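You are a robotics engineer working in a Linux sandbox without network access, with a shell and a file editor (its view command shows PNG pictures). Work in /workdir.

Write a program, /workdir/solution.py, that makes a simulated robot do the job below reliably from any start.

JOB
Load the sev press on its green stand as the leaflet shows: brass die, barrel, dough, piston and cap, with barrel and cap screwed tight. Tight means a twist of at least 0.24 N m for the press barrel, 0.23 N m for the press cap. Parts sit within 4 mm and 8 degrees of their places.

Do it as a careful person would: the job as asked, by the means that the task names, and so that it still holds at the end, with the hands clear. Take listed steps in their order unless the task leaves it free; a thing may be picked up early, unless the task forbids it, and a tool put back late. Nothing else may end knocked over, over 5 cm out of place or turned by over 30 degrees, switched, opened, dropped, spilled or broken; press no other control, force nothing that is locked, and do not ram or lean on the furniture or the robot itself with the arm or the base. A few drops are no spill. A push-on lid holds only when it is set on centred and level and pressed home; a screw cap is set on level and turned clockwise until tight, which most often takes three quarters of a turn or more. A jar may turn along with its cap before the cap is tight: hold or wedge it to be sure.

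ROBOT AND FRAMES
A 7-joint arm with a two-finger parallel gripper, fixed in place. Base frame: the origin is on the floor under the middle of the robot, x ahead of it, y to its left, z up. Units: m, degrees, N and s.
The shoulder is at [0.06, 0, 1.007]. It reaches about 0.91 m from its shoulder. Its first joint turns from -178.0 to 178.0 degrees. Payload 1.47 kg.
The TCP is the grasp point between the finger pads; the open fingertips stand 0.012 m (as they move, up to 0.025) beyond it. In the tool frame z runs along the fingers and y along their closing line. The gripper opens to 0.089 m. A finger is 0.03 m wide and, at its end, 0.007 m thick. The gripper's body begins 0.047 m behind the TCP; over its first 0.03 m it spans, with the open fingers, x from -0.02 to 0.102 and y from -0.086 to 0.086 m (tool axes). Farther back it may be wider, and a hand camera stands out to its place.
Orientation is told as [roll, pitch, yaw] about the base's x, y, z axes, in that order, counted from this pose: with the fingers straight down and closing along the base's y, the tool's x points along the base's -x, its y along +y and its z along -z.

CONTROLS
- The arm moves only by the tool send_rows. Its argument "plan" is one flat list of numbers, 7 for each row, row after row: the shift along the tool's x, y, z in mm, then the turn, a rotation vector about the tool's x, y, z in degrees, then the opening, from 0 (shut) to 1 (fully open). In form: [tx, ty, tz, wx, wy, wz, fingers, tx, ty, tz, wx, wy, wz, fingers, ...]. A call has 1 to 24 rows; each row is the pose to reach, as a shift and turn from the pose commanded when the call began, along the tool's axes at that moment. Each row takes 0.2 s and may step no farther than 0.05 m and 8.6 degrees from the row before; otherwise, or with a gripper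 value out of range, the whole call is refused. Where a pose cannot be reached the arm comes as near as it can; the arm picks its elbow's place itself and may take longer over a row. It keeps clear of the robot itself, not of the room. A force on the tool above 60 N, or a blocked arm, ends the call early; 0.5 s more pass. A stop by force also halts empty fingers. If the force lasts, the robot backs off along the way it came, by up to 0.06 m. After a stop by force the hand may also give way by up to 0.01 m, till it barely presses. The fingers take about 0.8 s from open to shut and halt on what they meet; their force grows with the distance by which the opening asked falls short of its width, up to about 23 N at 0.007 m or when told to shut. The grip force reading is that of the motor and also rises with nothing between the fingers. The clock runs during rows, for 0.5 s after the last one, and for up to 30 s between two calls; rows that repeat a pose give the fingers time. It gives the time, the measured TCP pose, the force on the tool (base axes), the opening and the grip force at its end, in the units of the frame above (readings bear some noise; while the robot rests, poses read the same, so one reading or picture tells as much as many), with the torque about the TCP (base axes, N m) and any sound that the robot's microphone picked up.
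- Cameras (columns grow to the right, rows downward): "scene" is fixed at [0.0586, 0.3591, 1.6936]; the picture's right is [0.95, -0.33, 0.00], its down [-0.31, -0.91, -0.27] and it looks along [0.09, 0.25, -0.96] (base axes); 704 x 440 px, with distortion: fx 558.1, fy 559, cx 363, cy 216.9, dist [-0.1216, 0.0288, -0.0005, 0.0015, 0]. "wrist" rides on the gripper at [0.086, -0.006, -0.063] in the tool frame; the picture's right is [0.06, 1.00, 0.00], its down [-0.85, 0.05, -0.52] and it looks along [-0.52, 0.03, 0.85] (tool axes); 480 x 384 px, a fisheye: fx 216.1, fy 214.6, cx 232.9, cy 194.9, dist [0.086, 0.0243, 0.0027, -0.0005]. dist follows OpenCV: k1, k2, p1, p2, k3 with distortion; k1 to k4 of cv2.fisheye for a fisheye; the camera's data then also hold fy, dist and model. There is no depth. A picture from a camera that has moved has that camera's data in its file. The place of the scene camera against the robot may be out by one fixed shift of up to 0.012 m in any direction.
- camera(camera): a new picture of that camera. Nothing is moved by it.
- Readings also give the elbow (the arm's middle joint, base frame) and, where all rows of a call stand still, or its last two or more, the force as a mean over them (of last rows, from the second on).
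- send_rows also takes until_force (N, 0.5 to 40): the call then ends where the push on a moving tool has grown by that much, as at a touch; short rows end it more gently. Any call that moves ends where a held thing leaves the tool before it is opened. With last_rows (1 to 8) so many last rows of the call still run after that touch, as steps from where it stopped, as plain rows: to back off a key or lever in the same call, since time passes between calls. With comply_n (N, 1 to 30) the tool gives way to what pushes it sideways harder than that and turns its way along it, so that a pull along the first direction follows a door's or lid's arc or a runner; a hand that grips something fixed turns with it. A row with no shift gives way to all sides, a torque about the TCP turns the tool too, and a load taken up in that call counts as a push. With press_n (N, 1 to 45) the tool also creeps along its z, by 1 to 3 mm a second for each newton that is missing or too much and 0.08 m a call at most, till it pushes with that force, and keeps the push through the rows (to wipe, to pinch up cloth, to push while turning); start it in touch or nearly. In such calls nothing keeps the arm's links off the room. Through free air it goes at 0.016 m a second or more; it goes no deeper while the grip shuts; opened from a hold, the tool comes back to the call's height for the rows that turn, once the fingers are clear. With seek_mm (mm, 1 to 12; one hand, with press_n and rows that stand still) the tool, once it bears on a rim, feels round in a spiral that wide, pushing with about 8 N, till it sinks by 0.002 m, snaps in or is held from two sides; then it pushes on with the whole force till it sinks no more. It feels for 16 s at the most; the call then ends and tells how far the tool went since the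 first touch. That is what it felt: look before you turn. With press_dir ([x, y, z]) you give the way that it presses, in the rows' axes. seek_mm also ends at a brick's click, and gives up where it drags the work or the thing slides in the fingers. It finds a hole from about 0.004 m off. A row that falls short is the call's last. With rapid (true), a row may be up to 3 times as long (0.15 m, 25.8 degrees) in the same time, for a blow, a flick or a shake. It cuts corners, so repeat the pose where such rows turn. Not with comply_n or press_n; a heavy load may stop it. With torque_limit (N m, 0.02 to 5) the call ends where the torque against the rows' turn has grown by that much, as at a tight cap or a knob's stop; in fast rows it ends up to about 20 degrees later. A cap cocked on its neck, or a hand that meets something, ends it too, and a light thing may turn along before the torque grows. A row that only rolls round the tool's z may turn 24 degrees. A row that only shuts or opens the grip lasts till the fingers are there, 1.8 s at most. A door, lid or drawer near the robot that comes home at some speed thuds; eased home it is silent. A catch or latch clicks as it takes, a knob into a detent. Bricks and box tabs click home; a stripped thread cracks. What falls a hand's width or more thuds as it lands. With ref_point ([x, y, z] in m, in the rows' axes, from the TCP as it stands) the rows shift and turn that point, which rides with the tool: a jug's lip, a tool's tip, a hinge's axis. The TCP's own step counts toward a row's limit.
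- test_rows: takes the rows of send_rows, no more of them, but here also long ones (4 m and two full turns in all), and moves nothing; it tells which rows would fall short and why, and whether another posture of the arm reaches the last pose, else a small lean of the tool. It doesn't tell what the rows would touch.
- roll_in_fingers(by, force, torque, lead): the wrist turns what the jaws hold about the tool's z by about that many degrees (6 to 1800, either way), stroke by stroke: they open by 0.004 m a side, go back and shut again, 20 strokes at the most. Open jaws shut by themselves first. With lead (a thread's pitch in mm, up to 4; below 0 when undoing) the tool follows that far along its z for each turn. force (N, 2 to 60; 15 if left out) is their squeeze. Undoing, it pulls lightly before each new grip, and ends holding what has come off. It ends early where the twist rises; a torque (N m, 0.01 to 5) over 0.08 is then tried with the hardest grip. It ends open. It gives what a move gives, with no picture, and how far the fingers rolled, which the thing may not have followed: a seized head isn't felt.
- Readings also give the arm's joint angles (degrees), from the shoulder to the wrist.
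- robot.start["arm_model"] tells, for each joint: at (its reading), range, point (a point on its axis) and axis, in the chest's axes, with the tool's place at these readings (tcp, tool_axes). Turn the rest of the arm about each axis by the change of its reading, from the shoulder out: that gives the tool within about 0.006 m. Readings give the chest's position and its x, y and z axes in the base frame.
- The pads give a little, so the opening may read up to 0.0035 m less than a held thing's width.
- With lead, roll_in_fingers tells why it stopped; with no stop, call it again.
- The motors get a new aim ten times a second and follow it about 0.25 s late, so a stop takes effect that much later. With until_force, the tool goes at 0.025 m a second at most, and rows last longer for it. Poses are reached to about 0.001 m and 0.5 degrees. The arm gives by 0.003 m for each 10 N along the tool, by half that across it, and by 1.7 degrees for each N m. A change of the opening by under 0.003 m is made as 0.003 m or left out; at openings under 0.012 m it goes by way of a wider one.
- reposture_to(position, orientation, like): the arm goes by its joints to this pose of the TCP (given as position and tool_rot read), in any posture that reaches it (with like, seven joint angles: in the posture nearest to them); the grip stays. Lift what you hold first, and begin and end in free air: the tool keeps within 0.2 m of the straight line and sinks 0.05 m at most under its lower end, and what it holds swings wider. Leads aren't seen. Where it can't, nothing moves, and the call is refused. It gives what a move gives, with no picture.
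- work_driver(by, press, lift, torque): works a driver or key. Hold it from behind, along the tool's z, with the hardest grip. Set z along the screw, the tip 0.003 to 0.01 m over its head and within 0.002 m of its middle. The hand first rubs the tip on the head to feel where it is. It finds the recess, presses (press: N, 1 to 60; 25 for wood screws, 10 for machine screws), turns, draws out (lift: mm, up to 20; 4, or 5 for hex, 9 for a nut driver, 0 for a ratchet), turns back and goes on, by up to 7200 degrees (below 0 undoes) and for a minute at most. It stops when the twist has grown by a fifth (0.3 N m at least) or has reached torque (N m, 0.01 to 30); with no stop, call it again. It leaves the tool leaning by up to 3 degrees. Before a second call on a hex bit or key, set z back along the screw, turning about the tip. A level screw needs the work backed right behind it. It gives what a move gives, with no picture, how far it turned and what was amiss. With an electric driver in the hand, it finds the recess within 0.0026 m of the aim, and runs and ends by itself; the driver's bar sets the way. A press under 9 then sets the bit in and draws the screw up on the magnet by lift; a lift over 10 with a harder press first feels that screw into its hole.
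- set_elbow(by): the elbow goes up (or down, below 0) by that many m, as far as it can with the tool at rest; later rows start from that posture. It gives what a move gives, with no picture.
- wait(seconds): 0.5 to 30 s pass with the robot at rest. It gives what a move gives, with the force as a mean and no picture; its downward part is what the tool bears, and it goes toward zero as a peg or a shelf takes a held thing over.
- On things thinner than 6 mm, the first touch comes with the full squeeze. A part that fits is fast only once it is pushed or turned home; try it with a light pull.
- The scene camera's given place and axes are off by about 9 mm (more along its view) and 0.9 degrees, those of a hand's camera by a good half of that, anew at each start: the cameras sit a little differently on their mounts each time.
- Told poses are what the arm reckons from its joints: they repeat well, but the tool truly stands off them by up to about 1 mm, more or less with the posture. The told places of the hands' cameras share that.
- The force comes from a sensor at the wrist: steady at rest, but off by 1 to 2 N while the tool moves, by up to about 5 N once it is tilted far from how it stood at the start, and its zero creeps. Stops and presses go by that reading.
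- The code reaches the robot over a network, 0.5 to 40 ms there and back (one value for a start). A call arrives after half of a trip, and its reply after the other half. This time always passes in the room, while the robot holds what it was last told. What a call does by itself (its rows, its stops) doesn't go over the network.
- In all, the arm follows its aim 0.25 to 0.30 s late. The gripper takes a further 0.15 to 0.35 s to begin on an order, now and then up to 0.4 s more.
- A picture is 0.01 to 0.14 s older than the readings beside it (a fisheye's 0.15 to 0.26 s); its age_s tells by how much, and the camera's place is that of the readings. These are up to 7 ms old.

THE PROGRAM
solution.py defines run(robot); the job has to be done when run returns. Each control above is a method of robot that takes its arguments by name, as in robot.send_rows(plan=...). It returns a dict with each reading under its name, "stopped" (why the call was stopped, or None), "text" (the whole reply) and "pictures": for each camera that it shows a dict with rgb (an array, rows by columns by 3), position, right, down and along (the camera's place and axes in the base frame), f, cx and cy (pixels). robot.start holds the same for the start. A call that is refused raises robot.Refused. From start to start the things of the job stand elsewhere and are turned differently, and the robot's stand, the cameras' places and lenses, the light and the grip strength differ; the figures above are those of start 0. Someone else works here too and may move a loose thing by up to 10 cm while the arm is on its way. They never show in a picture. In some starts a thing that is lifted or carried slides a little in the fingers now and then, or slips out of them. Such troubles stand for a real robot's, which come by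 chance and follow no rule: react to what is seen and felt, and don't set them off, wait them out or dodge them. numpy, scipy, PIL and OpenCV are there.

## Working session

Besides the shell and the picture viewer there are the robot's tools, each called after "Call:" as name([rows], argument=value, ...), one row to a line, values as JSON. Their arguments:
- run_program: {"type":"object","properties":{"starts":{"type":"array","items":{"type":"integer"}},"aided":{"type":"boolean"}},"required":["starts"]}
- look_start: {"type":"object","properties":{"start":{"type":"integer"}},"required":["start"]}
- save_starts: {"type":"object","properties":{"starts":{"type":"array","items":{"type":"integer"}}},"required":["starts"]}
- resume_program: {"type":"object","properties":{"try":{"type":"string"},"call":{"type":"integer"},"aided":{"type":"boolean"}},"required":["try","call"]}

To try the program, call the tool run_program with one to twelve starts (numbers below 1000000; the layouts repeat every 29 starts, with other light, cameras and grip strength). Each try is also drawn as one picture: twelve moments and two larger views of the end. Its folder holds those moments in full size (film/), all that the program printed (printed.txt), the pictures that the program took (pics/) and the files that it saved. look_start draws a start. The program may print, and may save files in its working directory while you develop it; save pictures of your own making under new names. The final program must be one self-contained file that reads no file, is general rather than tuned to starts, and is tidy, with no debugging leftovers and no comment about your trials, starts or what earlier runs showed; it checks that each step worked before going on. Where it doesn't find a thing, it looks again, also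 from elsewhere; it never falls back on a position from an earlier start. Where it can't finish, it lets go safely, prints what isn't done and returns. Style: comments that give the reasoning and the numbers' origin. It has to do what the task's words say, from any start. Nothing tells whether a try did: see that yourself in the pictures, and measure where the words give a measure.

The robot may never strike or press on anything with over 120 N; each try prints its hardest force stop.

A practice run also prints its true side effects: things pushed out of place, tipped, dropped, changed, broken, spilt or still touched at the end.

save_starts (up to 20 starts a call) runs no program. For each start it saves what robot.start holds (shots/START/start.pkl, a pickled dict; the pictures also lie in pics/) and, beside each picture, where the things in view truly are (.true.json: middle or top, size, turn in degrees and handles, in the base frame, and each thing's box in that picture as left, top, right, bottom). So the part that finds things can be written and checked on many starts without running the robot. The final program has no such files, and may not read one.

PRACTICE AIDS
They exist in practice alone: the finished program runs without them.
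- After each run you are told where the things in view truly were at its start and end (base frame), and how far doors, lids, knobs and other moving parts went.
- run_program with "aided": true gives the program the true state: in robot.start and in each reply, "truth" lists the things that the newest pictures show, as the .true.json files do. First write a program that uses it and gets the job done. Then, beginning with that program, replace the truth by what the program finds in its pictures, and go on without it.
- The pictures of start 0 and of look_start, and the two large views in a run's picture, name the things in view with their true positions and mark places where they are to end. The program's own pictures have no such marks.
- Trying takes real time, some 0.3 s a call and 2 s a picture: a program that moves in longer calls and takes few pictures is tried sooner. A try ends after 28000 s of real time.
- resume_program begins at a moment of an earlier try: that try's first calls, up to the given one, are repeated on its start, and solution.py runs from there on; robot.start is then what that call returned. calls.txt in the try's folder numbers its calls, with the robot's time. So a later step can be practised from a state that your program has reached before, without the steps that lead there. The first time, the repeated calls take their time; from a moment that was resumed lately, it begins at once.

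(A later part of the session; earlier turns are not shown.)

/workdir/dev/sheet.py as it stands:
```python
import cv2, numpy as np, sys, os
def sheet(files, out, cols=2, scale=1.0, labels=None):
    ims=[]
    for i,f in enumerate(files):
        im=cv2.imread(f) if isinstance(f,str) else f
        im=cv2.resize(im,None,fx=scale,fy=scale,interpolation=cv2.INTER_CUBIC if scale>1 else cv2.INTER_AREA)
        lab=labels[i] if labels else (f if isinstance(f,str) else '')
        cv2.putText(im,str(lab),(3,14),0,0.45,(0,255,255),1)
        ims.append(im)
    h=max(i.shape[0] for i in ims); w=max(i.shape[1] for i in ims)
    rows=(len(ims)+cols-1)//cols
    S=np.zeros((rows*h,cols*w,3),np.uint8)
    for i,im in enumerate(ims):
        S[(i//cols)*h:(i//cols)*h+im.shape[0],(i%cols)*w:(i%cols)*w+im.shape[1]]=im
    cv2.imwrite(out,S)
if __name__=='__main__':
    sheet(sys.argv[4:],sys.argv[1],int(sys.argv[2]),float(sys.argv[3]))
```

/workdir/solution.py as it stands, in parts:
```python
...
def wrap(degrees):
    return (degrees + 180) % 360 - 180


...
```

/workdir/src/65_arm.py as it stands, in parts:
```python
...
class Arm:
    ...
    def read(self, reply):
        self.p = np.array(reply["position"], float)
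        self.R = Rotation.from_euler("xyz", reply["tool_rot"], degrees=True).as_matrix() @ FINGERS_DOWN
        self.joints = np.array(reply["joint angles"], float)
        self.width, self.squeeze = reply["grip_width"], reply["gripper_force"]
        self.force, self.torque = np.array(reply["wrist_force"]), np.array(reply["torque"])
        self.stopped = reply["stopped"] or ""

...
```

```bash
cd /workdir && cat src/80_job.py
```

```text
# ---------------------------------------------------------------- the job

ORDER = ("die", "barrel", "dough", "piston", "cap")
SCREWED = ("barrel", "cap")

# Heights over the table in the drawing's mm: the mouth that a part has to enter, where its
# foot comes to rest, and for the screwed parts where it is once tight. Their threads catch
# 7 to 8 mm up, which takes about two and a half turns.
BARREL_TOP = 173.5
MOUTH = {"die": RING_TOP, "barrel": RING_TOP, "dough": BARREL_TOP, "piston": BARREL_TOP, "cap": BARREL_TOP}
SEAT = {"die": 69.5, "barrel": 81.5, "dough": 73.5, "piston": 140, "cap": 169.5}
HOME = {"barrel": 73.7, "cap": 162.5}
PITCH = 0.003
HOVER = 0.025  # a part is looked at this far above the mouth before it is lowered
TIGHT = 0.36   # N m: the 0.24 asked for, with half as much again for the sensor's error


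class Job:
    def __init__(self, robot):
        self.arm, self.room = Arm(robot), Room()
        self.pilot = Pilot(self.arm, self.room)
        self.stand = None
        self.todo = list(ORDER)

    def drawn_height(self, p):
        return 1000 * (p[2] - self.room.table) / self.stand.scale

    def on_axis(self, kind, height):
        return Part(kind, self.stand.point(height), np.eye(3), self.stand.scale)

    # ---- looking

    def find_stand(self):
        """Spot the stand with the scene camera, then make sure of it with the hand's."""
        arm = self.arm
        arm.grip(OPEN)
        for aside in (0, 50, -100):
            if aside:  # the arm may be hiding it
                out = np.clip(bearing(arm.p) + aside, -120, 120)
                self.pilot.look_from(SHOULDER + 0.35 * heading(out) + 0.1 * UP, attitude(out))
            scene = View(arm.robot.camera(camera="scene")["pictures"]["scene"])
            grid, score = stand_likeness(scene, SHOULDER, 0.8, 0.004)
            if any(self.measure_stand(grid[cell]) for cell in peaks(score, 25, 0.005, 3)):
                return
        raise Setback("the stand was not found")

    def measure_stand(self, guess):
        pilot, room = self.pilot, self.room
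        over = pilot.overview(guess)
        grids, scores = zip(*(stand_likeness(view, guess, 0.3, 0.004) for view in over))
        agreed = np.median([ndimage.maximum_filter(score, 3) for score in scores], 0)
        if agreed.max() < 0.03:
            return False
        rough = Part("stand", grids[0].reshape(-1, 3)[agreed.argmax()], np.eye(3), 1)
        room.press, room.leaflet = [rough], find_leaflet(over[1:4], rough)
        around = [pilot.look_from(rough.point(160), attitude(bearing(rough.p) + side))
                  for side in (140, 50, -50, -140)]
        self.stand, mount = calibrate(around + over[1:4], rough.p)
        if support(self.stand, around) < 0.55:
            return False
        self.arm.mount = mount
        for view in over:
            view.remount(mount)
        room.table, room.press = self.stand.p[2], [self.stand]
        room.leaflet = find_leaflet(over[1:4], self.stand)
        self.take_stock(over + around, self.stand.p)
        return True

    def take_stock(self, views, centre):
        self.room.loose.update(find_parts(self.todo + ["steel die"], views, centre, self.room))
        self.room.spots = find_free_spots(views, self.room) or self.room.spots

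    def locate(self, kind):
        """The pose of a loose part from close by; the table is searched anew if it is gone."""
        room = self.room
        out = rot(UP, bearing(self.stand.p))
        for ahead, left in ((0, 0), (0, 0), (0, 0.25), (0, -0.2), (-0.15, 0), (0.1, 0)):
            if kind in room.loose:
                views, others = self.pilot.close_views(room.loose[kind]), room.others(kind)
                part, share = best_of([refine(guess, views, others, (8, 5, 3, 2, 1.5))
                                       for guess in tipped(room.loose[kind])], views, others)
                if share > 0.5:
                    room.loose[kind] = part
                    return views
            before = room.loose.pop(kind, None)
            centre = self.stand.p + out @ [ahead, left, 0]
            self.take_stock(self.pilot.overview(centre), centre)
            if kind == "barrel" and before and kind in room.loose and room.loose[kind].axis @ before.axis < 0:
                room.loose[kind] = room.loose[kind].upturned()  # keep what is known of its ends
        raise Setback("it was not found")

    def sight_held(self):
        """Look at the part in the fingers and note how it has slid; tells whether it has."""
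        arm, held = self.arm, self.pilot.held
        views, others = [arm.look()], self.room.press
        pads = (tip_reach(arm.width) - 0.012) * UP

        def slid(x):  # between flat pads it can only slide along them, pivot and spin
            return held.moved(x[:3], turned(x[3] * Y) @ turned(x[4] * held.axis), pads)

        def attempt(start):
            x = start + fit(lambda x: slid(start + x).carried(arm.p, arm.R),
                            [0.002, 0.0005, 0.002, 0.05, 0.1], views, others, (8, 5, 3, 2, 1.5))
            return support(slid(x).carried(arm.p, arm.R), views, others), x

        share, x = attempt(np.zeros(5))
        if share < 0.65:
            down = unit(-arm.R[2] * [1, 0, 1])
            for drop, pivot in itertools.product((0, 0.005, 0.01), (0, -0.2, 0.2, -0.4, 0.4)):
                other = attempt(np.r_[drop * down, pivot, 0])
                if other[0] > share + 0.05:
                    share, x = other
        seen = slid(x * [1, 0, 1, 1, 1])
        # One picture is good to about 1.5 mm and 3 degrees, no better than the grip itself.
        moved = share > 0.4 and (np.linalg.norm(seen.p - held.p) > 0.002 or angle(seen.axis, held.axis) > 3)
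        if moved:
            self.pilot.held = seen
        return moved

    # ---- taking and putting

    def settings(self, held):
        """Tool poses that have a held part upright just over its mouth, their costs and exits."""
        level = turned(swing(self.arm.R @ held.axis, UP)) @ self.arm.R
        R = turned(np.radians(np.arange(0, 360, 10))[:, None] * UP) @ level
        P = self.stand.point(MOUTH[held.kind]) + HOVER * UP - R @ held.p
        # A barrel may sink to the die. The other parts end with the fingertips on the mouth.
        lowest = P - (HOVER + (0.008 if held.kind in SCREWED else -0.01)) * UP
        cost = self.pilot.cost(lowest, R, P - lowest, girth(held), held.kind)
        exits = np.zeros_like(P)
        if held.kind in SCREWED:
            exits = -0.06 * (R[:, :, 2] if held.kind == "barrel" else unit(R[:, :, 2] * [1, 1, 0]))
            cost = np.maximum(cost, self.pilot.cost(lowest + exits, R, 0, girth(held) + 0.02, held.kind))
        return P, R, cost, exits

    def choose_grip(self, part):
        """Grips on a part, costed for taking it and for setting it in, and the opening to use."""
        pilot, room = self.pilot, self.room
        P, R, cost, holds = grips(part, 92 if part.middle[2] > room.table + 0.1 else 52)
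        if part.kind == "die" and "steel die" in room.loose:  # close across the rest, not along it
            cost += np.abs(R[:, :, 1] @ unit(room.loose["steel die"].p - part.p))
        shut = P[:, None] + pilot.hand(girth(part) + 0.004) @ R.transpose(0, 2, 1)
        fits = part.distance(shut).min(1) > 0.001
        P, R, cost, holds = P[fits], R[fits], cost[fits], np.array(holds)[fits]
        openings = girth(part) + np.array([0.013, 0.007])
        costs = [pilot.cost(P, R, -0.075 * R[:, :, 2], opening, part.kind) for opening in openings]
        narrow = int((cost + costs[1]).min() + 0.5 < (cost + costs[0]).min())
        cost += costs[narrow]
        # A hold from which the part cannot be set in is still good for laying it down afresh.
        then, best = np.full(len(P), np.nan), np.inf
        for index in np.argsort(cost):
            if cost[index] >= best:
                break
            if np.isnan(then[index]):
                setting = self.settings(part.in_tool(P[index], R[index]))[2].min()
                then[(holds == holds[index]).all(1)] = min(setting, 4)
            best = min(best, cost[index] + then[index])
        return P, R, cost + np.nan_to_num(then, nan=4), openings[narrow]

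    def pick(self, kind):
        arm, pilot, room = self.arm, self.pilot, self.room
        views = self.locate(kind)
        planned, others = room.loose[kind], room.others(kind)
        P, R, cost, opening = self.choose_grip(planned)
        index = pilot.travel(P, R, cost, -0.075 * R[:, :, 2])
        last = [arm.look()]
        part = refine(planned, views + last, others)
        if support(refine(part, last, others, (3, 2, 1.5)), last, others) < 0.35:
            raise Setback("it has been moved")
        p, R = P[index] + part.middle - planned.middle, R[index]
        arm.grip(opening)
        short = arm.feel(p, 5, 0.004, R)
        if short > 0.006:
            arm.slide(p - 0.075 * R[:, 2], R)
            del room.loose[kind]
            raise Setback("something is in the fingers' way")
        if not arm.stopped:
            arm.slide(p, R)
        if kind == "dough":
            self.squeeze_gently(girth(part))
        else:
            arm.grip(0)
        if arm.squeeze < 1.5 or not -0.01 < arm.width - girth(part) < 0.005 or arm.width < 0.004:
            arm.grip(opening + 0.01)
            arm.slide(p - 0.075 * R[:, 2], R)
            raise Setback("the fingers missed it")
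        # Closing has centred the part and squared it with the pads.
        held = part.in_tool(arm.p, arm.R)
        held = held.moved(-held.middle[1] * Y, turned(swing(held.axis, unit(held.axis * [1, 0, 1]))))
        pilot.held = held
        del room.loose[kind]
        arm.slide(arm.p + 0.035 * UP, step=0.005)
        pilot.check_hold()
        self.sight_held()

    def squeeze_gently(self, width):
        """Hold the dough with 3 to 5 N: it weighs about 1 N and keeps a dent from 7 N on."""
        for squash in np.arange(0.003, 0.0105, 0.001):
            self.arm.grip(width - squash + 0.004)  # the fingers make no step under 3 mm
            self.arm.grip(width - squash)
            if self.arm.squeeze > 3.3:
                break

    def hover(self):
        """Bring the held part upright over its mouth; gives that pose and the way out later."""
        for _ in range(3):
            P, R, cost, exits = self.settings(self.pilot.held)
            turn = np.linalg.norm(rotvec(R @ self.arm.R.T), axis=1)
            index = self.pilot.travel(P, R, cost + 0.05 * turn)
            if not self.sight_held():
                break
        return P[index], R[index], exits[index]

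    def set_in(self, kind):
        """Lower the held part into or onto the press and let go of it."""
        arm, pilot = self.arm, self.pilot
        # Threads are tried past where they catch. The piston is not pushed onto the dough.
        aim = SEAT[kind] + {"barrel": -10, "cap": -5, "piston": 1.5}.get(kind, 0)
        enough = SEAT[kind] + 2.5 if kind in SCREWED else MOUTH[kind] + (9 if kind == "die" else -5)
        offsets = [0 * UP] * 2 + [r * heading(a) for r in (0.0015, 0.003) for a in range(0, 360, 60)]
        sunk = 0
        for offset in offsets:
            above, R, way_out = self.hover()
            mouth = above + offset - HOVER * UP
            arm.slide(mouth + 0.012 * UP, R)
            arm.feel(mouth + (aim - MOUTH[kind]) * self.stand.scale / 1000 * UP,
                     *((2, 0.002) if kind in ("dough", "piston") else (3.5, 0.001)), R)
            pilot.check_hold()
            foot = self.drawn_height(pilot.held.carried(arm.p, arm.R).p)
            missed = kind in SCREWED and foot < SEAT[kind] - 3.5
            sunk += missed
            if foot < enough and (not missed or sunk == 2):
                break
            arm.slide(above + offset, R, step=0.005)
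        else:
            raise Setback("it would not go in")
        arm.grip(girth(pilot.held) + {"piston": 0.004, "die": 0.01}.get(kind, 0.02))
        pilot.held = None
        arm.slide(arm.p + way_out if kind in SCREWED else at_height(arm.p, above[2]), R, step=0.008)

    def put_down(self):
        """Lay the held part on a free spot, from where it can be taken in a better way."""
        arm, pilot, room = self.arm, self.pilot, self.room
        held = pilot.held
        tilt = RESTS[held.kind][0][0]
        spins = (0, 180) if held.kind == "cap" else range(0, 360, 10) if tilt else (0,)
        poses = []
        for spot, turn in itertools.product(room.spots[:25], range(0, 360, 20)):
            part = resting(held.kind, tilt, turn, spot, room.table, held.scale)
            R = min((rot(part.axis, spin) @ part.R @ held.R.T for spin in spins), key=lambda R: R[2, 2])
            if R[2, 2] < -0.55 and room.gap(part.skin()).min() > 0.015:
                # Mid-reach and crosswise, the hand can later lean toward either end.
                cost = 5 * abs(flat(spot - SHOULDER) - 0.55) + 0.5 * abs(part.axis @ heading(bearing(spot)))
                poses.append((part.p - R @ held.p, R, cost, part))
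        if not poses:
            raise Setback("there is no place to put it down")
        P, R, cost, parts = (np.array(column) for column in zip(*poses))
        index = pilot.travel(P, R, cost + pilot.cost(P, R, 0.06 * UP), 0.06 * UP)
        arm.feel(P[index] + 0.008 * UP, 3, 0.004)
        arm.feel(P[index] - 0.006 * UP, 3, 0.001)
        if not arm.stopped:
            raise Setback("the table was not felt")
        arm.grip(girth(held) + 0.013)
        pilot.held, room.loose[held.kind] = None, parts[index]
        arm.slide(arm.p + 0.06 * UP)

    # ---- checking and screwing

    def probe(self, kind, lowest):
        """Feel down the press's axis with shut fingers; the height of what they meet, or None."""
        arm, out = self.arm, bearing(self.stand.p)
        leans, sides = np.array(list(itertools.product((0, 10), range(-120, 121, 30)))).T
        R = np.array([attitude(out + side, lean, out) for lean, side in zip(leans, sides)])
        # Leaning fingers fit the barrel best with their middle, not their tips, on its axis.
        P = self.stand.point(MOUTH[kind]) + 0.035 * UP - 0.008 * R[:, :, 2]
        turn = np.linalg.norm(rotvec(R @ arm.R.T), axis=1)
        index = self.pilot.travel(P, R, self.pilot.cost(P, R, 0, 0) + leans / 8 + 0.1 * turn)
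        arm.grip(0)
        arm.slide(P[index], R[index])
        below = (self.pilot.hand(0) @ R[index].T)[:, 2].min() * UP
        end = at_height(P[index], self.stand.point(lowest)[2]) - below
        if arm.feel(end + 0.011 * UP, 2, 0.003) < 0.002:
            arm.feel(end, 1.5, 0.0006)
        height = self.drawn_height(arm.p + below) if arm.stopped else None
        arm.slide(P[index], R[index])
        arm.grip(OPEN)
        return height

    def centre_die(self):
        """Nudge a die that hangs on the ring's edge inward, from three pairs of sides."""
        arm, out = self.arm, bearing(self.stand.p)
        width = girth(self.on_axis("die", 0)) + 0.002
        p = self.stand.point(RING_TOP) + (tip_reach(width) + 0.0012) * UP
        for side in (60, 0, -60):
            self.pilot.swivel(p + 0.02 * UP, attitude(out + side))
            arm.feel(p, 3, 0.003)
            arm.grip(width)
            arm.grip(OPEN)
        arm.slide(p + 0.02 * UP)

    def lies_inside(self, kind):
        """Whether the die, the dough or the piston is felt at its height in the press."""
        top = SEAT[kind] + {"dough": 66}.get(kind, LENGTH[kind])
        for _ in range(3):
            height = self.probe(kind, top - 6)
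            if height is None or height < top + 3.5:
                return height is not None
            if kind == "die":
                self.centre_die()
        raise Stuck("it sits too high in the press")

    def sight_on_press(self, kind):
        """The barrel or cap as it is seen standing on the press, or None."""
        room = self.room
        room.loose[kind] = self.on_axis(kind, SEAT[kind])
        views = self.pilot.close_views(room.loose[kind])
        guesses = [self.on_axis(kind, height).moved(0, rot(UP, spin)) for height in (SEAT[kind], HOME[kind])
                   for spin in range(0, 180 if kind == "cap" else 1, 15)]
        part, share = best_of([refine(guess, views, room.press, (6, 4, 3, 2, 1.5)) for guess in guesses],
                              views, room.press)
        if share < 0.45:
            del room.loose[kind]
            return None
        room.loose[kind] = part
        return part

    def strokes(self, part, back):
        """Clockwise strokes round a part on the press: their poses, lengths and costs."""
        out, cap = bearing(self.stand.p), part.kind == "cap"
        hub = at_height(self.stand.p, part.point(HANDLE_HEIGHT if cap else 86)[2])
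        turns = turned(-np.radians(TURN_STEP) * np.arange(28)[:, None] * UP)
        # At full stretch the hand only gets there leaning, and then sweeps part of a cone.
        choices = list(itertools.product((0, 12, 22, 32), (130, 90, 60, 40), (1, -1)))
        R = []
        for lean, ahead, side in choices:
            fingers = attitude(0, lean, out + ahead)[:, 2]
            bar = part.R[:, 0] * [1, 1, 0] if cap else heading(out + ahead)
            R.append(turns @ tool_axes(fingers, side * unit(np.cross(fingers, bar))))
        R = np.array(R)
        P = hub + R[..., 2] * (0.008 - tip_reach(girth(part)))
        flat_P, flat_R = P.reshape(-1, 3), R.reshape(-1, 3, 3)
        good = self.pilot.cost(flat_P, flat_R, 0, OPEN, part.kind).reshape(P.shape[:2]) < 1.6
        lengths = good.cumprod(1).sum(1) - 4  # the last four steps are kept for tightening
        cost = self.pilot.cost(P[:, 0], R[:, 0], -back * R[:, 0, :, 2], OPEN, part.kind)
        cost += np.array(choices)[:, 0] / 2 - lengths
        return P, R, lengths, np.where(lengths > 2, cost, np.inf)

    def twist(self):
        """The torque on the hand about the press's axis; a tight thread gives below zero."""
        return self.arm.torque[2] + np.cross(self.arm.p - self.stand.p, self.arm.force)[2]

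    def tighten(self, zero):
        """Turn on in small steps up to the full twist, let go, and give the twist reached."""
        arm, twists = self.arm, []
        for _ in range(15):
            twists.append(self.twist())
            if abs(twists[-1] - zero) > TIGHT or (len(twists) > 5 and abs(twists[-1] - zero) < 0.1):
                break
            turn = rot(UP, -2)
            arm.follow(*arm.line(self.stand.p + turn @ (arm.p - self.stand.p), turn @ arm.R, 1, rests=1))
        arm.grip(OPEN)
        return np.abs(np.array(twists) - self.twist()).max()

    def screw(self, part):
        """Screw a part down stroke by stroke; tells whether it came tight."""
        arm, pilot = self.arm, self.pilot
        P, R, lengths, cost = self.strokes(part, 0.035)
        index = pilot.travel(P[:, 0], R[:, 0], cost, -0.035 * R[:, 0, :, 2])
        if arm.feel(P[index, 0], 4, 0.004, R[index, 0]) > 0.004:
            raise Setback("the fingers did not get round it")
        arm.slide(P[index, 0], R[index, 0])
        total, stalls = 0, 0
        while total < 1300 and stalls < 4:  # a thread that has caught is home well before that
            zero = self.twist()
            arm.grip(0)
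            if arm.width < 0.006:
                raise Setback("the fingers missed it")
            start, count = arm.R, lengths[index]
            lead = np.arange(count)[:, None] * UP * PITCH * TURN_STEP / 360
            arm.follow(arm.p + P[index, :count] - P[index, 0] - lead,
                       R[index, :count] @ R[index, 0].T @ start, torque_limit=0.15)
            done = (20 - azimuth(arm.R @ start[0])) % 360 - 20
            total += done
            if arm.stopped:
                stalls += 1
                # Smooth pads may slip on the barrel short of the full twist. The cap's
                # handle cannot, and the twist given to the cap passes through the barrel.
                if self.tighten(zero) > (TIGHT - 0.05 if part.kind == "cap" else 0.2):
                    break
            arm.grip(OPEN)
            part = part.moved(-UP * PITCH * done / 360, rot(UP, azimuth(arm.R @ start[0])))
            self.room.loose[part.kind] = part
            P, R, lengths, cost = self.strokes(part, 0)
            index = cost.argmin()
            pilot.swivel(P[index, 0], R[index, 0])
        tight = total < 1300 and stalls < 4
        arm.slide(arm.p - 0.035 * arm.R[:, 2])
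        return tight

    def screwed_on(self, kind):
        """Screw on the barrel or cap if it stands on the press; whether it ended tight and home."""
        part = self.sight_on_press(kind)
        if part is None or angle(part.axis, UP) > 6:
            return False
        # The barrel's ends look alike, but only one takes the stand's thread; the other sinks.
        caught = kind == "cap" or self.drawn_height(part.p) > (SEAT[kind] + HOME[kind]) / 2
        if not (caught and self.screw(part)):
            if kind == "barrel":
                self.room.loose[kind] = part.upturned()
            return False
        part = self.sight_on_press(kind)
        if part is None or self.drawn_height(part.p) > HOME[kind] + 3.5:
            raise Stuck("it went tight before it was home")
        self.room.press.append(self.room.loose.pop(kind))
        return True

    # ---- the sequence

    def free_hand(self):
        """Put down whatever is held and open the fingers."""
        if self.pilot.held:
            self.put_down()
        self.arm.grip(OPEN)

    def load(self, kind):
        for _ in range(8):
            lifted = False
            try:
                self.free_hand()
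                self.pick(kind)
                lifted = True
                self.set_in(kind)
            except Setback as why:
                print(f"{kind}: {why}")
            try:
                if lifted and not self.pilot.held:  # even a part that slipped may have gone in
                    self.arm.grip(OPEN)
                    if self.screwed_on(kind) if kind in SCREWED else self.lies_inside(kind):
                        return
            except Setback as why:
                print(f"{kind}: {why}")
        raise Stuck("it could not be put in")

    def withdraw(self):
        out = bearing(self.arm.p)
        self.pilot.look_from(at_height(SHOULDER + 0.42 * heading(out), self.room.table + 0.36), attitude(out))


class Stuck(Exception):
    """The job cannot go on."""


def run(robot):
    job = Job(robot)
    try:
        job.find_stand()
        while job.todo:
            job.load(job.todo[0])
            print(f"{job.todo.pop(0)}: done")
    except (Stuck, Setback, robot.Refused) as why:
        print(f"Stopped at the {job.todo[0]}: {why}. Not done: {', '.join(job.todo)}.")
    for step in (job.free_hand, job.withdraw):
        with contextlib.suppress(Setback, robot.Refused):
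            step()
```

```bash
cd /workdir && cat dev/wrap.py dev/lib.py dev/show.py
```

```text
# ======== development logging (not part of the final program)
import builtins, pickle, time, sys, traceback
np.set_printoptions(precision=4, suppress=True, linewidth=200)
_LOG = open('log.txt', 'w'); _S = dict(n=0, t=0, views=[], T={}, job=None, depth=0)
_N = {'die':'brass sev die','barrel':'press barrel','dough':'gram flour dough','piston':'press piston','cap':'press cap','steel die':'steel gathiya die'}
def _say(*a): builtins.print('%3d %4.0f' % (_S['n'], _S['t']), *a, file=_LOG, flush=True)
def print(*a): builtins.print(*a); _say('PRINT', *a)
class _Robot:
    def __init__(s, r): s.r = r; s.start = r.start; s.Refused = r.Refused
    def __getattr__(s, name):
        f = getattr(s.r, name)
        def g(**kw):
            try: o = f(**kw)
            except s.Refused as e: _say('REFUSED', name, str(e)[:200]); raise
            finally: _S['n'] += 1
            _S['t'] = o.get('t', _S['t'])
            if name == 'camera':
                _S['T'] = {t['name']: t for t in o.get('truth') or []}; a = _S['job'].arm
                c = dict(o['pictures'][kw['camera']]); c.update(tag=sys._getframe(2).f_code.co_name, tp=a.p, tR=a.R, w=a.width, truth=o.get('truth'), mount=a.mount, n=_S['n'])
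                h = _S['job'].pilot.held; c['held'] = h and (h.kind, h.p, h.R, h.scale)
                _S['views'].append(c)
            elif name == 'test_rows':
                if o.get('would fall short'): _say('  test', o['would fall short'][:140])
            else:
                sh = [v for k, v in o.items() if 'reach' in k]
                if o['stopped'] or sh or 'sound' in o['text'] or 'heard' in o['text']:
                    _say('  stop', (o['stopped'] or '')[11:60], str(sh)[:130] if sh else '', o['position'], 'F', o['wrist_force'], 'Tz', o['torque'][2], 'w', o['grip_width'], o['gripper_force'], {k: v for k, v in o.items() if 'sound' in k or 'heard' in k} or '', o['joint angles'] if sh else '')
            return o
        return g
def _cmp(part):
    if part is None: return 'None'
    t = _S['T'].get(_N[part.kind])
    return '%s %s tilt %.0f ' % (part.kind, part.middle.round(3), angle(part.axis, UP)) + ('err %s true tilt %s' % ((1000 * (part.middle - t['centre'])).round(1), t['tilt']) if t else '')
_CODES = [f.__code__ for f in vars(Job).values() if hasattr(f, '__code__')]
def _after(cls, name, note):
    f = getattr(cls, name)
    def g(self, *a, **k):
        t0 = time.process_time(); r = f(self, *a, **k); _say(name, note(self, r, *a), '(%.0fs)' % (time.process_time() - t0) if time.process_time() - t0 > 3 else ''); return r
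    setattr(cls, name, g)
_after(Job, 'measure_stand', lambda j, r, g: (r, j.stand and j.stand.p, j.stand and round(float(j.stand.scale), 3), j.stand and round(float(flat(j.stand.p - SHOULDER)), 3)))
_after(Job, 'take_stock', lambda j, r, *a: '; '.join('%s %s %.0f' % (k, p.middle.round(3), angle(p.axis, UP)) for k, p in j.room.loose.items()) + ' spots %d' % len(j.room.spots))
_after(Job, 'locate', lambda j, r, k: _cmp(j.room.loose[k]) + ' sup %.2f v%d' % (support(j.room.loose[k], r, j.room.others(k)), len(_S['views']) - 1))
_after(Job, 'choose_grip', lambda j, r, p: 'cost %.2f slant %.0f lean %.0f cam %.2f open %.3f' % (r[2].min(), angle(r[1][r[2].argmin()][:, 2], -p.axis), angle(r[1][r[2].argmin()][:, 2], -UP), r[1][r[2].argmin()][:, 0] @ p.axis, r[3]))
_after(Job, 'sight_held', lambda j, r: '%s %s w %.4f %.1f v%d %s' % (r, _cmp(j.pilot.held.carried(j.arm.p, j.arm.R)), j.arm.width, j.arm.squeeze, len(_S['views']) - 1, _S.pop('fit', '')))
_after(Job, 'squeeze_gently', lambda j, r, w: (round(w, 4), j.arm.opening, j.arm.width, j.arm.squeeze))
_after(Job, 'probe', lambda j, r, k, l: (k, r and round(float(r), 1), l + 6))
_after(Job, 'sight_on_press', lambda j, r, k: _cmp(r) + (' foot %.1f' % j.drawn_height(r.p) if r else '') + ' v%d' % (len(_S['views']) - 1))
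_after(Job, 'tighten', lambda j, r, *a: np.round(r, 2))
_after(Job, 'screw', lambda j, r, p: r)
_after(Job, 'put_down', lambda j, r: '')
def _trace(frame, event, arg):
    n = frame.f_code.co_name
    if event == 'return' and n in ('sight_held', 'set_in', 'screw', 'tighten', 'pick', 'sight_on_press', 'measure_stand'):
        L = frame.f_locals
        if n == 'sight_held' and 'x' in L: _S['fit'] = 'sup %.2f x %s' % (L['share'], (L['x'] * [1000, 1000, 1000, 57, 57]).round(1))
        else: _say('   ', n, {k: np.round(L[k], 3).tolist() for k in ('foot', 'sunk', 'offset', 'total', 'stalls', 'twists', 'zero', 'short', 'share') if k in L})
_init = Job.__init__
def _i(self, robot): _init(self, robot); _S['job'] = self
Job.__init__ = _i
_run = run
def run(robot):
    mon = sys.monitoring; mon.use_tool_id(4, 'dev'); mon.register_callback(4, mon.events.PY_RETURN, lambda code, off, val: _trace(sys._getframe(1), 'return', val))
    for f in _CODES: mon.set_local_events(4, f, mon.events.PY_RETURN)
    try: _run(_Robot(robot))
    except Exception: _say(traceback.format_exc()); raise
    finally:
        j = _S['job']; _say('cpu %.0f pics %d' % (time.process_time(), len(_S['views'])))
        for c in _S['views']: c['rgb'] = cv2.imencode('.png', np.asarray(c['rgb'], np.uint8))[1]
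        pickle.dump(_S['views'], open('views.pkl', 'wb'))
        if j.stand: pickle.dump((j.stand.p, j.stand.scale, j.arm.mount, j.room.leaflet.foot, azimuth(j.room.leaflet.axes[:, 0]), {k: v for k, v in robot.start.items()}), open('cal.pkl', 'wb'))
import sys,pickle,glob,time,os
sys.path.insert(0,'/workdir/dev')
from sheet import sheet
exec(''.join(open(f).read() for f in sorted(glob.glob('/workdir/src/*.py'))))
np.set_printoptions(precision=4,suppress=True,linewidth=180)
def load(d):
    V=pickle.load(open(d+'/views.pkl','rb')); T={}; out=[]
    for c in V:
        if c['rgb'].ndim<3: c['rgb']=cv2.imdecode(c['rgb'],1)
        v=View(c,(c['tp'],c['tR'],c['w']) if 'tp' in c and c['model']=='fisheye' else None,V[-1].get('mount',np.zeros(6))); v.tag=c['tag']; out.append(v)
        for t in c.get('truth') or []: T.setdefault(t['name'],t)
    return out,T
def draw(v,parts,centre=None,half=80,zoom=3,mask=False,dots=True):
    im=v.rgb.astype(np.uint8)[...,::-1].copy()
    if mask: im[v.clear<0.5,2]=140
    c=v.project(parts[0].point(TUBES[parts[0].kind][-1][1]*0.6) if centre is None else centre) if half else np.array([240,192])
    hx,hy=(half,half) if half else (240,192)
    M=np.array([[zoom,0,-(c[0]-hx)*zoom],[0,zoom,-(c[1]-hy)*zoom]],float)
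    im=cv2.warpAffine(im,M,(int(2*hx*zoom),int(2*hy*zoom)),flags=cv2.INTER_CUBIC)
    for p in parts if dots else []:
        _,uv,_=sighted(p,v,[q for q in parts if q is not p])
        for u in uv: cv2.circle(im,tuple(np.round((M@np.r_[u,1])*4).astype(int)),3,(255,0,255),-1,cv2.LINE_AA,2)
    return im
NAMES={'die':'brass sev die','barrel':'press barrel','dough':'gram flour dough','piston':'press piston','cap':'press cap'}
import sys,pickle; from sheet import *
V=pickle.load(open(sys.argv[1]+'/views.pkl','rb'))
for c in V:
    if c['rgb'].ndim<3: c['rgb']=cv2.imdecode(c['rgb'],1)
if len(sys.argv)<3: print([(i,v['tag']) for i,v in enumerate(V)])
else:
    I=[int(i) for i in sys.argv[2].split(',')]; sheet([V[i]['rgb'][...,::-1].copy() for i in I],'pics/a.png',min(4,len(I)),1.0,['%d %s'%(i,V[i]['tag']) for i in I])
```

```bash
cd /workdir && cat > mk.sh <<'E'
#!/bin/bash
cd /workdir
if [ "$1" = final ]; then cat src/*.py > solution.py; else cat src/*.py dev/wrap.py > solution.py; fi
python -c "import ast;ast.parse(open('solution.py').read())" && wc -l solution.py
E
chmod +x mk.sh; ./mk.sh; grep -rh "test_rows\|fall short" runs/*/printed.txt | head -5; grep -n "test_rows" -r dev | head
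```

```text
1556 solution.py
{'stopped': None, 'text': "would fall short: row 3 (row 3: the arm would meet the robot's body; short by 0.065 m and 65.0 degrees; another posture of the arm reaches the last pose)", 'would fall short': "row 3 (row 3: the arm would meet the robot's body; short by 0.065 m and 65.0 degrees; another posture of the arm reaches the last pose)", 'truth': [{'name': 'brass sev die', 'centre': [0.12, 0.636, 0.767], 'size': [0.055, 0.055, 0.004], 'yaw': 32.0, 'tilt': 0, 'foot_top_z': [0.765, 0.77]}, {'name': 'gram flour dough', 'centre': [0.119, 0.51, 0.781], 'size': [0.046, 0.045, 0.071], 'yaw': -71.0, 'tilt': 0, 'foot_top_z': [0.745, 0.816]}, {'name': 'press piston', 'centre': [0.039, 0.764, 0.762], 'size': [0.048, 0.048, 0.033], 'yaw': 93.0, 'tilt': 0, 'foot_top_z': [0.745, 0.778]}, {'name': 'press barrel', 'centre': [0.344, 0.493, 0.773], 'size': [0.056, 0.056, 0.108], 'yaw': -114.0, 'tilt': 90, 'foot_top_z': [0.745, 0.801]}, {'name': 'press cap', 'centre': [-0.007, 0.47, 0.755], 'size': [0.076, 0.064, 0.104], 'yaw': 137.0, 'tilt': 93, 'foot_top_z': [0.72, 0.79]}, {'name': 'steel gathiya die', 'centre': [0.061, 0.568, 0.767], 'size': [0.055, 0.055, 0.004], 'yaw': 47.0, 'tilt': 0, 'foot_top_z': [0.765, 0.77]}, {'name': 'dough saucer', 'centre': [0.185, 0.371, 0.749], 'size': [0.095, 0.09, 0.009], 'yaw': 72.0, 'tilt': 0, 'foot_top_z': [0.745, 0.754]}, {'name': 'die rest', 'centre': [0.092, 0.602, 0.755], 'size': [0.043, 0.167, 0.02], 'yaw': -43.0, 'tilt': 0, 'foot_top_z': [0.745, 0.765]}, {'name': 'peanut chikki bar', 'centre': [-0.039, 0.784, 0.753], 'size': [0.039, 0.075, 0.016], 'yaw': -8.0, 'tilt': 0, 'foot_top_z': [0.745, 0.761]}], 'pictures': {}}
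{'stopped': None, 'text': "would fall short: row 3 (row 3: the arm would meet the robot's body; short by 0.034 m and 35.0 degrees; another posture of the arm reaches the last pose)", 'would fall short': "row 3 (row 3: the arm would meet the robot's body; short by 0.034 m and 35.0 degrees; another posture of the arm reaches the last pose)", 'truth': [{'name': 'brass sev die', 'centre': [0.337, 0.567, 0.769], 'size': [0.052, 0.052, 0.004], 'yaw': -140.0, 'tilt': 0, 'foot_top_z': [0.767, 0.771]}, {'name': 'gram flour dough', 'centre': [0.175, 0.622, 0.78], 'size': [0.043, 0.042, 0.067], 'yaw': 167.0, 'tilt': 0, 'foot_top_z': [0.746, 0.813]}, {'name': 'press piston', 'centre': [0.37, 0.411, 0.762], 'size': [0.045, 0.045, 0.031], 'yaw': -169.0, 'tilt': 0, 'foot_top_z': [0.746, 0.778]}, {'name': 'press barrel', 'centre': [0.552, 0.378, 0.773], 'size': [0.053, 0.053, 0.101], 'yaw': 6.0, 'tilt': 90, 'foot_top_z': [0.746, 0.799]}, {'name': 'press cap', 'centre': [0.476, 0.444, 0.768], 'size': [0.071, 0.06, 0.097], 'yaw': -142.0, 'tilt': 102, 'foot_top_z': [0.723, 0.813]}, {'name': 'dough saucer', 'centre': [0.43, 0.317, 0.75], 'size': [0.089, 0.085, 0.008], 'yaw': 74.0, 'tilt': 0, 'foot_top_z': [0.746, 0.754]}, {'name': 'steel gathiya die', 'centre': [0.267, 0.499, 0.769], 'size': [0.052, 0.052, 0.004], 'yaw': 44.0, 'tilt': 0, 'foot_top_z': [0.767, 0.771]}, {'name': 'die rest', 'centre': [0.3, 0.532, 0.756], 'size': [0.045, 0.174, 0.02], 'yaw': -46.0, 'tilt': 0, 'foot_top_z': [0.746, 0.767]}, {'name': 'leaflet', 'centre': [0.516, 0.74, 0.879], 'size': [0.42, 0.193, 0.265], 'yaw': -66.0, 'tilt': 0, 'foot_top_z': [0.746, 1.012]}, {'name': 'peanut chikki bar', 'centre': [0.206, 0.74, 0.755], 'size': [0.043, 0.081, 0.017], 'yaw': -89.0, 'tilt': 0, 'foot_top_z': [0.746, 0.764]}], 'pictures':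 {}}
{'stopped': None, 'text': "would fall short: row 3 (row 3: the arm would meet the robot's body; short by 0.036 m and 37.0 degrees; another posture of the arm reaches the last pose)", 'would fall short': "row 3 (row 3: the arm would meet the robot's body; short by 0.036 m and 37.0 degrees; another posture of the arm reaches the last pose)", 'truth': [{'name': 'brass sev die', 'centre': [0.244, 0.665, 0.762], 'size': [0.054, 0.054, 0.004], 'yaw': 55.0, 'tilt': 0, 'foot_top_z': [0.76, 0.764]}, {'name': 'gram flour dough', 'centre': [0.457, 0.397, 0.775], 'size': [0.046, 0.045, 0.07], 'yaw': -44.0, 'tilt': 0, 'foot_top_z': [0.74, 0.81]}, {'name': 'press piston', 'centre': [0.497, 0.473, 0.756], 'size': [0.047, 0.047, 0.033], 'yaw': -89.0, 'tilt': 0, 'foot_top_z': [0.74, 0.773]}, {'name': 'press barrel', 'centre': [0.56, 0.511, 0.767], 'size': [0.055, 0.055, 0.106], 'yaw': -34.0, 'tilt': 90, 'foot_top_z': [0.74, 0.795]}, {'name': 'press cap', 'centre': [0.309, 0.405, 0.759], 'size': [0.074, 0.063, 0.102], 'yaw': -47.0, 'tilt': 106, 'foot_top_z': [0.715, 0.804]}, {'name': 'dough saucer', 'centre': [0.36, 0.298, 0.744], 'size': [0.094, 0.089, 0.009], 'yaw': -12.0, 'tilt': 0, 'foot_top_z': [0.74, 0.748]}, {'name': 'steel gathiya die', 'centre': [0.172, 0.594, 0.762], 'size': [0.054, 0.054, 0.004], 'yaw': 45.0, 'tilt': 0, 'foot_top_z': [0.76, 0.764]}, {'name': 'die rest', 'centre': [0.206, 0.628, 0.75], 'size': [0.046, 0.179, 0.02], 'yaw': -45.0, 'tilt': 0, 'foot_top_z': [0.74, 0.76]}, {'name': 'peanut chikki bar', 'centre': [0.168, 0.753, 0.748], 'size': [0.039, 0.075, 0.016], 'yaw': -35.0, 'tilt': 0, 'foot_top_z': [0.74, 0.756]}], 'pictures': {}}
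{'stopped': None, 'text': "would fall short: row 3 (row 3: the arm would meet the robot's body; short by 0.044 m and 44.0 degrees; another posture of the arm reaches the last pose)", 'would fall short': "row 3 (row 3: the arm would meet the robot's body; short by 0.044 m and 44.0 degrees; another posture of the arm reaches the last pose)", 'truth': [{'name': 'brass sev die', 'centre': [0.216, 0.681, 0.775], 'size': [0.051, 0.051, 0.004], 'yaw': -140.0, 'tilt': 0, 'foot_top_z': [0.773, 0.777]}, {'name': 'gram flour dough', 'centre': [0.329, 0.523, 0.787], 'size': [0.043, 0.042, 0.066], 'yaw': 6.0, 'tilt': 0, 'foot_top_z': [0.754, 0.82]}, {'name': 'press piston', 'centre': [0.037, 0.661, 0.77], 'size': [0.045, 0.045, 0.031], 'yaw': 34.0, 'tilt': 0, 'foot_top_z': [0.754, 0.785]}, {'name': 'press barrel', 'centre': [0.192, 0.443, 0.78], 'size': [0.052, 0.052, 0.1], 'yaw': 32.0, 'tilt': 90, 'foot_top_z': [0.754, 0.806]}, {'name': 'press cap', 'centre': [0.182, 0.54, 0.773], 'size': [0.07, 0.06, 0.096], 'yaw': -68.0, 'tilt': 106, 'foot_top_z': [0.73, 0.815]}, {'name': 'steel gathiya die', 'centre': [0.156, 0.624, 0.775], 'size': [0.051, 0.051, 0.004], 'yaw': 43.0, 'tilt': 0, 'foot_top_z': [0.773, 0.777]}, {'name': 'die rest', 'centre': [0.188, 0.654, 0.764], 'size': [0.042, 0.163, 0.019], 'yaw': -47.0, 'tilt': 0, 'foot_top_z': [0.754, 0.773]}, {'name': 'dough saucer', 'centre': [0.346, 0.405, 0.758], 'size': [0.088, 0.084, 0.008], 'yaw': 91.0, 'tilt': 0, 'foot_top_z': [0.754, 0.762]}, {'name': 'leaflet', 'centre': [0.453, 0.773, 0.887], 'size': [0.42, 0.193, 0.265], 'yaw': -66.0, 'tilt': 0, 'foot_top_z': [0.754, 1.019]}, {'name': 'peanut chikki bar', 'centre': [-0.01, 0.856, 0.762], 'size': [0.043, 0.082, 0.016], 'yaw': -73.0, 'tilt': 0, 'foot_top_z': [0.754, 0.77]}], 'pictures':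 {}}
{'stopped': None, 'text': 'would fall short: row 3 (row 3: joint 7 at its end (1 is at the shoulder); short by 0.025 m and 25.0 degrees; another posture of the arm reaches the last pose)', 'would fall short': 'row 3 (row 3: joint 7 at its end (1 is at the shoulder); short by 0.025 m and 25.0 degrees; another posture of the arm reaches the last pose)', 'truth': [{'name': 'brass sev die', 'centre': [0.371, 0.702, 0.768], 'size': [0.048, 0.048, 0.004], 'yaw': -132.0, 'tilt': 0, 'foot_top_z': [0.766, 0.77]}, {'name': 'gram flour dough', 'centre': [0.372, 0.619, 0.776], 'size': [0.04, 0.039, 0.062], 'yaw': -168.0, 'tilt': 0, 'foot_top_z': [0.745, 0.807]}, {'name': 'press piston', 'centre': [0.295, 0.336, 0.759], 'size': [0.042, 0.042, 0.029], 'yaw': 125.0, 'tilt': 0, 'foot_top_z': [0.745, 0.774]}, {'name': 'press barrel', 'centre': [0.319, 0.522, 0.769], 'size': [0.049, 0.049, 0.093], 'yaw': -92.0, 'tilt': 90, 'foot_top_z': [0.745, 0.794]}, {'name': 'press cap', 'centre': [0.516, 0.401, 0.762], 'size': [0.065, 0.056, 0.09], 'yaw': 85.0, 'tilt': 106, 'foot_top_z': [0.723, 0.802]}, {'name': 'dough saucer', 'centre': [0.388, 0.34, 0.749], 'size': [0.082, 0.078, 0.007], 'yaw': 96.0, 'tilt': 0, 'foot_top_z': [0.745, 0.752]}, {'name': 'leaflet', 'centre': [0.593, 0.681, 0.878], 'size': [0.42, 0.193, 0.265], 'yaw': -50.0, 'tilt': 0, 'foot_top_z': [0.745, 1.01]}, {'name': 'steel gathiya die', 'centre': [0.295, 0.65, 0.768], 'size': [0.048, 0.048, 0.004], 'yaw': 37.0, 'tilt': 0, 'foot_top_z': [0.766, 0.77]}, {'name': 'die rest', 'centre': [0.331, 0.678, 0.755], 'size': [0.044, 0.17, 0.021], 'yaw': -53.0, 'tilt': 0, 'foot_top_z': [0.745, 0.766]}], 'pictures': {}}
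dev/wrap.py:24:            elif name == 'test_rows':
```

Call:
run_program(starts=[7], aided=true)

```text
start 7: the program ran to its end; ended at 594 s after 338 calls; force stops 0; side effects: none; picture: runs/017_start7/film.png
truly, at the start (base frame, m): brass sev die middle [0.057, 0.551, 0.764], turned -140.0 degrees; gram flour dough middle [0.198, 0.664, 0.777], turned -33.0 degrees; press piston middle [0.316, 0.61, 0.759], turned -177.0 degrees; press barrel middle [0.375, 0.47, 0.77], turned 26.0 degrees; press cap middle [0.117, 0.418, 0.762], turned 14.0 degrees; dough saucer middle [0.229, 0.273, 0.747], turned 56.0 degrees
truly, at the end (base frame, m): press barrel middle [0.215, 0.53, 0.873], turned 40.0 degrees; press cap middle [0.215, 0.53, 0.963], turned -71.0 degrees; dough saucer middle [0.229, 0.273, 0.747], turned 56.0 degrees; die rest middle [0.02, 0.539, 0.752], turned -67.0 degrees; steel gathiya die middle [-0.02, 0.522, 0.764], turned 23.0 degrees
truly, parts that move: teal mailer right front ear turns from 90 (shut) to 0 (open) degrees: -0 at the start, -0 to -0 on the way, -0 at the end; teal mailer front wall turns from 90 (shut) to 0 (open) degrees: 0 at the start, 0 to 0 on the way, 0 at the end; teal mailer right inner wall turns from 90 (shut) to 0 (open) degrees: 0 at the start, 0 to 0 on the way, 0 at the end; teal mailer right wall top turns from 90 (shut) to 0 (open) degrees: 0 at the start, 0 to 0 on the way, 0 at the end; teal mailer right outer wall turns from 90 (shut) to 0 (open) degrees: -0 at the start, -0 to -0 on the way, -0 at the end
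die: done
barrel: done
dough: done
piston: done
cap: done
```

```bash
cd /workdir && cut -c1-260 runs/017_start7/log.txt; ls runs/017_start7
```

```text
 30   33 take_stock die [0.058 0.551 0.763] 1; steel die [-0.02   0.522  0.763] 0; piston [0.315 0.609 0.76 ] 1; barrel [0.375 0.471 0.77 ] 89; dough [0.198 0.664 0.776] 1; cap [0.118 0.419 0.761] 106 spots 4 (12s)
 30   33     measure_stand {}
 30   33 measure_stand (True, array([0.2154, 0.5307, 0.7419]), 1.046, 0.553) (18s)
 38   57 locate die [0.057 0.552 0.763] tilt 1 err [ 0.4  0.5 -1. ] true tilt 0 sup 0.86 v11 
 38   57 choose_grip cost 0.37 slant 0 lean 1 cam 0.00 open 0.067 
 50   79 sight_held False die [0.056 0.552 0.798] tilt 0 err [ 0.5  0.6 -0.9] true tilt 0 w 0.0531 19.0 v13 sup 0.81 x [-0.2 -0.   0.7 -0.8  0. ] 
 50   79     pick {'short': 0.001}
 53   83 sight_held False die [0.216 0.531 0.854] tilt 0 err [ 0.7  0.  -1.1] true tilt 0 w 0.0536 19.4 v14 sup 0.84 x [-0.  -0.   0.4 -0.6  0. ] 
 55   88   stop row 13: the force on the tool changed by as much   [0.2161, 0.5306, 0.8514] F [-0.3, 0.2, 0.3] Tz 0.01 w 0.0536 19.9  
 56   89   stop row 4: the force on the tool changed by as much a  [0.2161, 0.5305, 0.8513] F [-0.2, -0.2, 0.5] Tz 0.0 w 0.0536 20.0  
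 60   95     set_in {'foot': 84.237, 'sunk': 0, 'offset': [0.0, 0.0, 0.0]}
 68  107   stop row 10: the force on the tool changed by as much   [0.2149, 0.5306, 0.8448] F [-0.3, -0.4, 0.7] Tz 0.02 w 0.0 15.8  
 69  109   stop row 4: the force on the tool changed by as much a  [0.215, 0.5309, 0.8448] F [0.0, -0.3, 0.7] Tz 0.01 w 0.0 15.6  
 73  115 probe ('die', 74.5, 73.5) 
 73  115 PRINT die: done
 80  123 locate barrel [0.376 0.471 0.77 ] tilt 90 err [0.8 0.5 0. ] true tilt 90 sup 0.92 v16 
 80  123 choose_grip cost 0.18 slant 90 lean 0 cam 1.00 open 0.067 
 90  138 sight_held False barrel [0.376 0.471 0.805] tilt 90 err [ 0.4 -0.1  0. ] true tilt 90 w 0.0545 19.1 v18 sup 0.60 x [ 0.5 -0.3 -0.8 -0.4 -2.2] 
 90  138     pick {'short': 0.0}
 94  146 sight_held False barrel [0.216 0.531 0.905] tilt 0 err [0.4 0.6 0.7] true tilt 0 w 0.0545 20.2 v19 sup 0.68 x [ 0.6 -0.5 -0.5 -0.2 -4. ] 
 96  151   stop row 14: the force on the tool changed by as much   [0.2092, 0.5298, 0.8812] F [0.7, -0.5, 0.8] Tz 0.09 w 0.0539 19.1  
 97  152   stop row 3: the force on the tool changed by as much a  [0.2092, 0.5298, 0.8812] F [0.6, -0.4, 1.3] Tz 0.06 w 0.0539 19.2  
 99  156     set_in {'foot': 83.268, 'sunk': 0, 'offset': [0.0, 0.0, 0.0]}
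107  169     sight_on_press {'share': 0.629}
107  169 sight_on_press barrel [0.215 0.531 0.881] tilt 0 err [0.2 0.9 0.6] true tilt 0 foot 82.9 v21 
139  253   stop row 19: the torque grew by the amount asked; the   [0.2153, 0.5304, 0.9256] F [-0.8, 0.3, 0.1] Tz -0.34 w 0.0536 19.8  
141  255     tighten {'twists': [-0.34, 0.62], 'zero': 0.01}
141  255 tighten 0.61 
143  258     screw {'total': 862.6, 'stalls': 1, 'zero': 0.01}
143  258 screw True 
149  264     sight_on_press {'share': 0.665}
149  264 sight_on_press barrel [0.215 0.531 0.872] tilt 0 err [ 0.3  1.2 -1. ] true tilt 0 foot 74.7 v23 
149  264 PRINT barrel: done
157  276 locate dough [0.198 0.665 0.774] tilt 0 err [ 0.1  1.4 -3.1] true tilt 0 sup 0.76 v25 
157  276 choose_grip cost 0.00 slant 0 lean 0 cam 0.00 open 0.057 
176  308 squeeze_gently (np.float64(0.0443), np.float64(0.03634762132486856), 0.0391, 3.4) 
178  310 sight_held True dough [0.199 0.661 0.806] tilt 1 err [ 1.  -3.7 -5.5] true tilt 0 w 0.0383 4.4 v27 sup 0.48 x [-4.  -0.9  2.6 -0.7  1.2] 
178  310     pick {'short': 0.0}
181  315 sight_held False dough [0.215 0.531 0.982] tilt 0 err [ 1.2 -4.3 -5.5] true tilt 1 w 0.0383 4.2 v28 sup 0.48 x [-1.4 -0.4  0.2  1.1 -3.1] 
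183  319   stop row 11: the force on the tool changed by as much   [0.2152, 0.5338, 0.9962] F [-0.1, -0.2, -1.2] Tz 0.0 w 0.0383 4.2  
184  320   stop row 4: the force on the tool changed by as much a  [0.2156, 0.534, 0.9942] F [0.1, -0.3, -1.4] Tz 0.01 w 0.0383 4.2  
185  324   stop row 15: the force on the tool changed by as much   [0.2146, 0.5339, 0.9673] F [-0.3, -0.9, -1.0] Tz 0.0 w 0.0383 5.0  
186  326   stop row 6: the force on the tool changed by as much a  [0.2149, 0.5331, 0.961] F [0.0, -0.7, -1.3] Tz 0.01 w 0.0383 4.6  
187  326   stop row 2: the force on the tool changed by as much a  [0.215, 0.5328, 0.9601] F [-0.2, -0.7, -1.0] Tz 0.0 w 0.0383 4.8  
191  333     set_in {'foot': 133.823, 'sunk': 0, 'offset': [0.0, 0.0, 0.0]}
199  348   stop row 7: the force on the tool changed by as much a  [0.2154, 0.5303, 0.914] F [0.0, 0.1, 0.5] Tz 0.01 w 0.0 14.4  
200  349   stop row 3: the force on the tool changed by as much a  [0.2153, 0.5306, 0.9141] F [-0.2, -0.2, 1.9] Tz 0.0 w 0.0 15.1  
202  353 probe ('dough', 140.7, 139.5) 
202  353 PRINT dough: done
209  361 locate piston [0.316 0.61  0.758] tilt 2 err [-0.1 -0.  -0.7] true tilt 0 sup 0.84 v30 
209  361 choose_grip cost 0.20 slant 0 lean 2 cam -0.00 open 0.029 
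221  379 sight_held False piston [0.316 0.61  0.794] tilt 1 err [-0.3 -0.2 -0.4] true tilt 0 w 0.0168 20.4 v32 sup 0.79 x [-0.6  0.   0.8 -1.6  0.1] 
221  379     pick {'short': 0.001}
224  383 sight_held False piston [0.216 0.53  0.965] tilt 0 err [ 0.  -0.1 -1.1] true tilt 2 w 0.0168 20.0 v33 sup 0.81 x [-0.7 -0.1  0.8 -0.9 -0.1] 
229  395     set_in {'foot': 141.202, 'sunk': 0, 'offset': [0.0, 0.0, 0.0]}
236  406   stop row 10: the force on the tool changed by as much   [0.2149, 0.5301, 0.9464] F [-0.1, 0.1, 1.4] Tz 0.0 w 0.0 16.6  
237  407   stop row 3: the force on the tool changed by as much a  [0.215, 0.5302, 0.9462] F [-0.1, 0.1, 0.5] Tz 0.01 w 0.0 16.2  
239  411 probe ('piston', 171.4, 170.8) 
239  411 PRINT piston: done
246  420 locate cap [0.117 0.419 0.762] tilt 106 err [ 0.2  0.7 -0.3] true tilt 106 sup 0.78 v35 
246  420 choose_grip cost 0.57 slant 110 lean 4 cam -0.94 open 0.023 
255  437 sight_held False cap [0.117 0.419 0.797] tilt 106 err [ 0.3  0.5 -0.6] true tilt 106 w 0.0099 20.1 v37 sup 0.52 x [ 0.8 -0.4 -0.4 -0.1 -1. ] 
255  437     pick {'short': 0.0}
259  447 sight_held True cap [0.217 0.529 0.993] tilt 8 err [-0.5  0.  -0.8] true tilt 7 w 0.0096 20.3 v38 sup 0.73 x [ 5.7  0.1  0.9 -8.1 -7.7] 
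262  449 sight_held True cap [0.217 0.53  0.996] tilt 2 err [-0.2 -0.7 -3.2] true tilt 1 w 0.0096 20.3 v39 sup 0.66 x [  2.4   0.1   0.7   2.1 -10.6] 
265  450 sight_held False cap [0.215 0.531 0.999] tilt 0 err [-0.5 -0.9 -2.5] true tilt 1 w 0.0096 19.1 v40 sup 0.66 x [ 0.1  0.4  0.5  0.1 -0.8] 
267  456   stop row 19: the force on the tool changed by as much   [0.1992, 0.5348, 0.9759] F [0.2, -0.2, -0.6] Tz -0.07 w 0.0096 19.9  
268  457   stop row 3: the force on the tool changed by as much a  [0.1992, 0.5348, 0.9759] F [0.3, 0.0, -0.1] Tz -0.07 w 0.0096 19.9  
272  464     set_in {'foot': 168.288, 'sunk': 0, 'offset': [0.0, 0.0, 0.0]}
280  477     sight_on_press {'share': 0.747}
280  477 sight_on_press cap [0.215 0.531 0.97 ] tilt 1 err [ 0.2  1.4 -1. ] true tilt 0 foot 170.2 v42 
318  572   stop row 24: the torque grew by the amount asked; the   [0.2158, 0.5298, 1.023] F [0.7, 0.0, 0.5] Tz -0.07 w 0.0145 20.2  
327  582     tighten {'twists': [-0.069, 0.17, 0.23, 0.24, 0.26, 0.3, 0.3, 0.33, 0.37], 'zero': 0.0}
327  582 tighten 0.36 
328  584     screw {'total': 836.6, 'stalls': 1, 'zero': 0.0}
328  584 screw True 
334  590     sight_on_press {'share': 0.759}
334  590 sight_on_press cap [0.216 0.531 0.963] tilt 0 err [ 0.6  1.5 -0.2] true tilt 0 foot 163.3 v44 
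334  590 PRINT cap: done
338  594 cpu 33 pics 46
cal.pkl
calls.txt
film
film.png
log.txt
pics
printed.txt
solution.py
views.pkl
```

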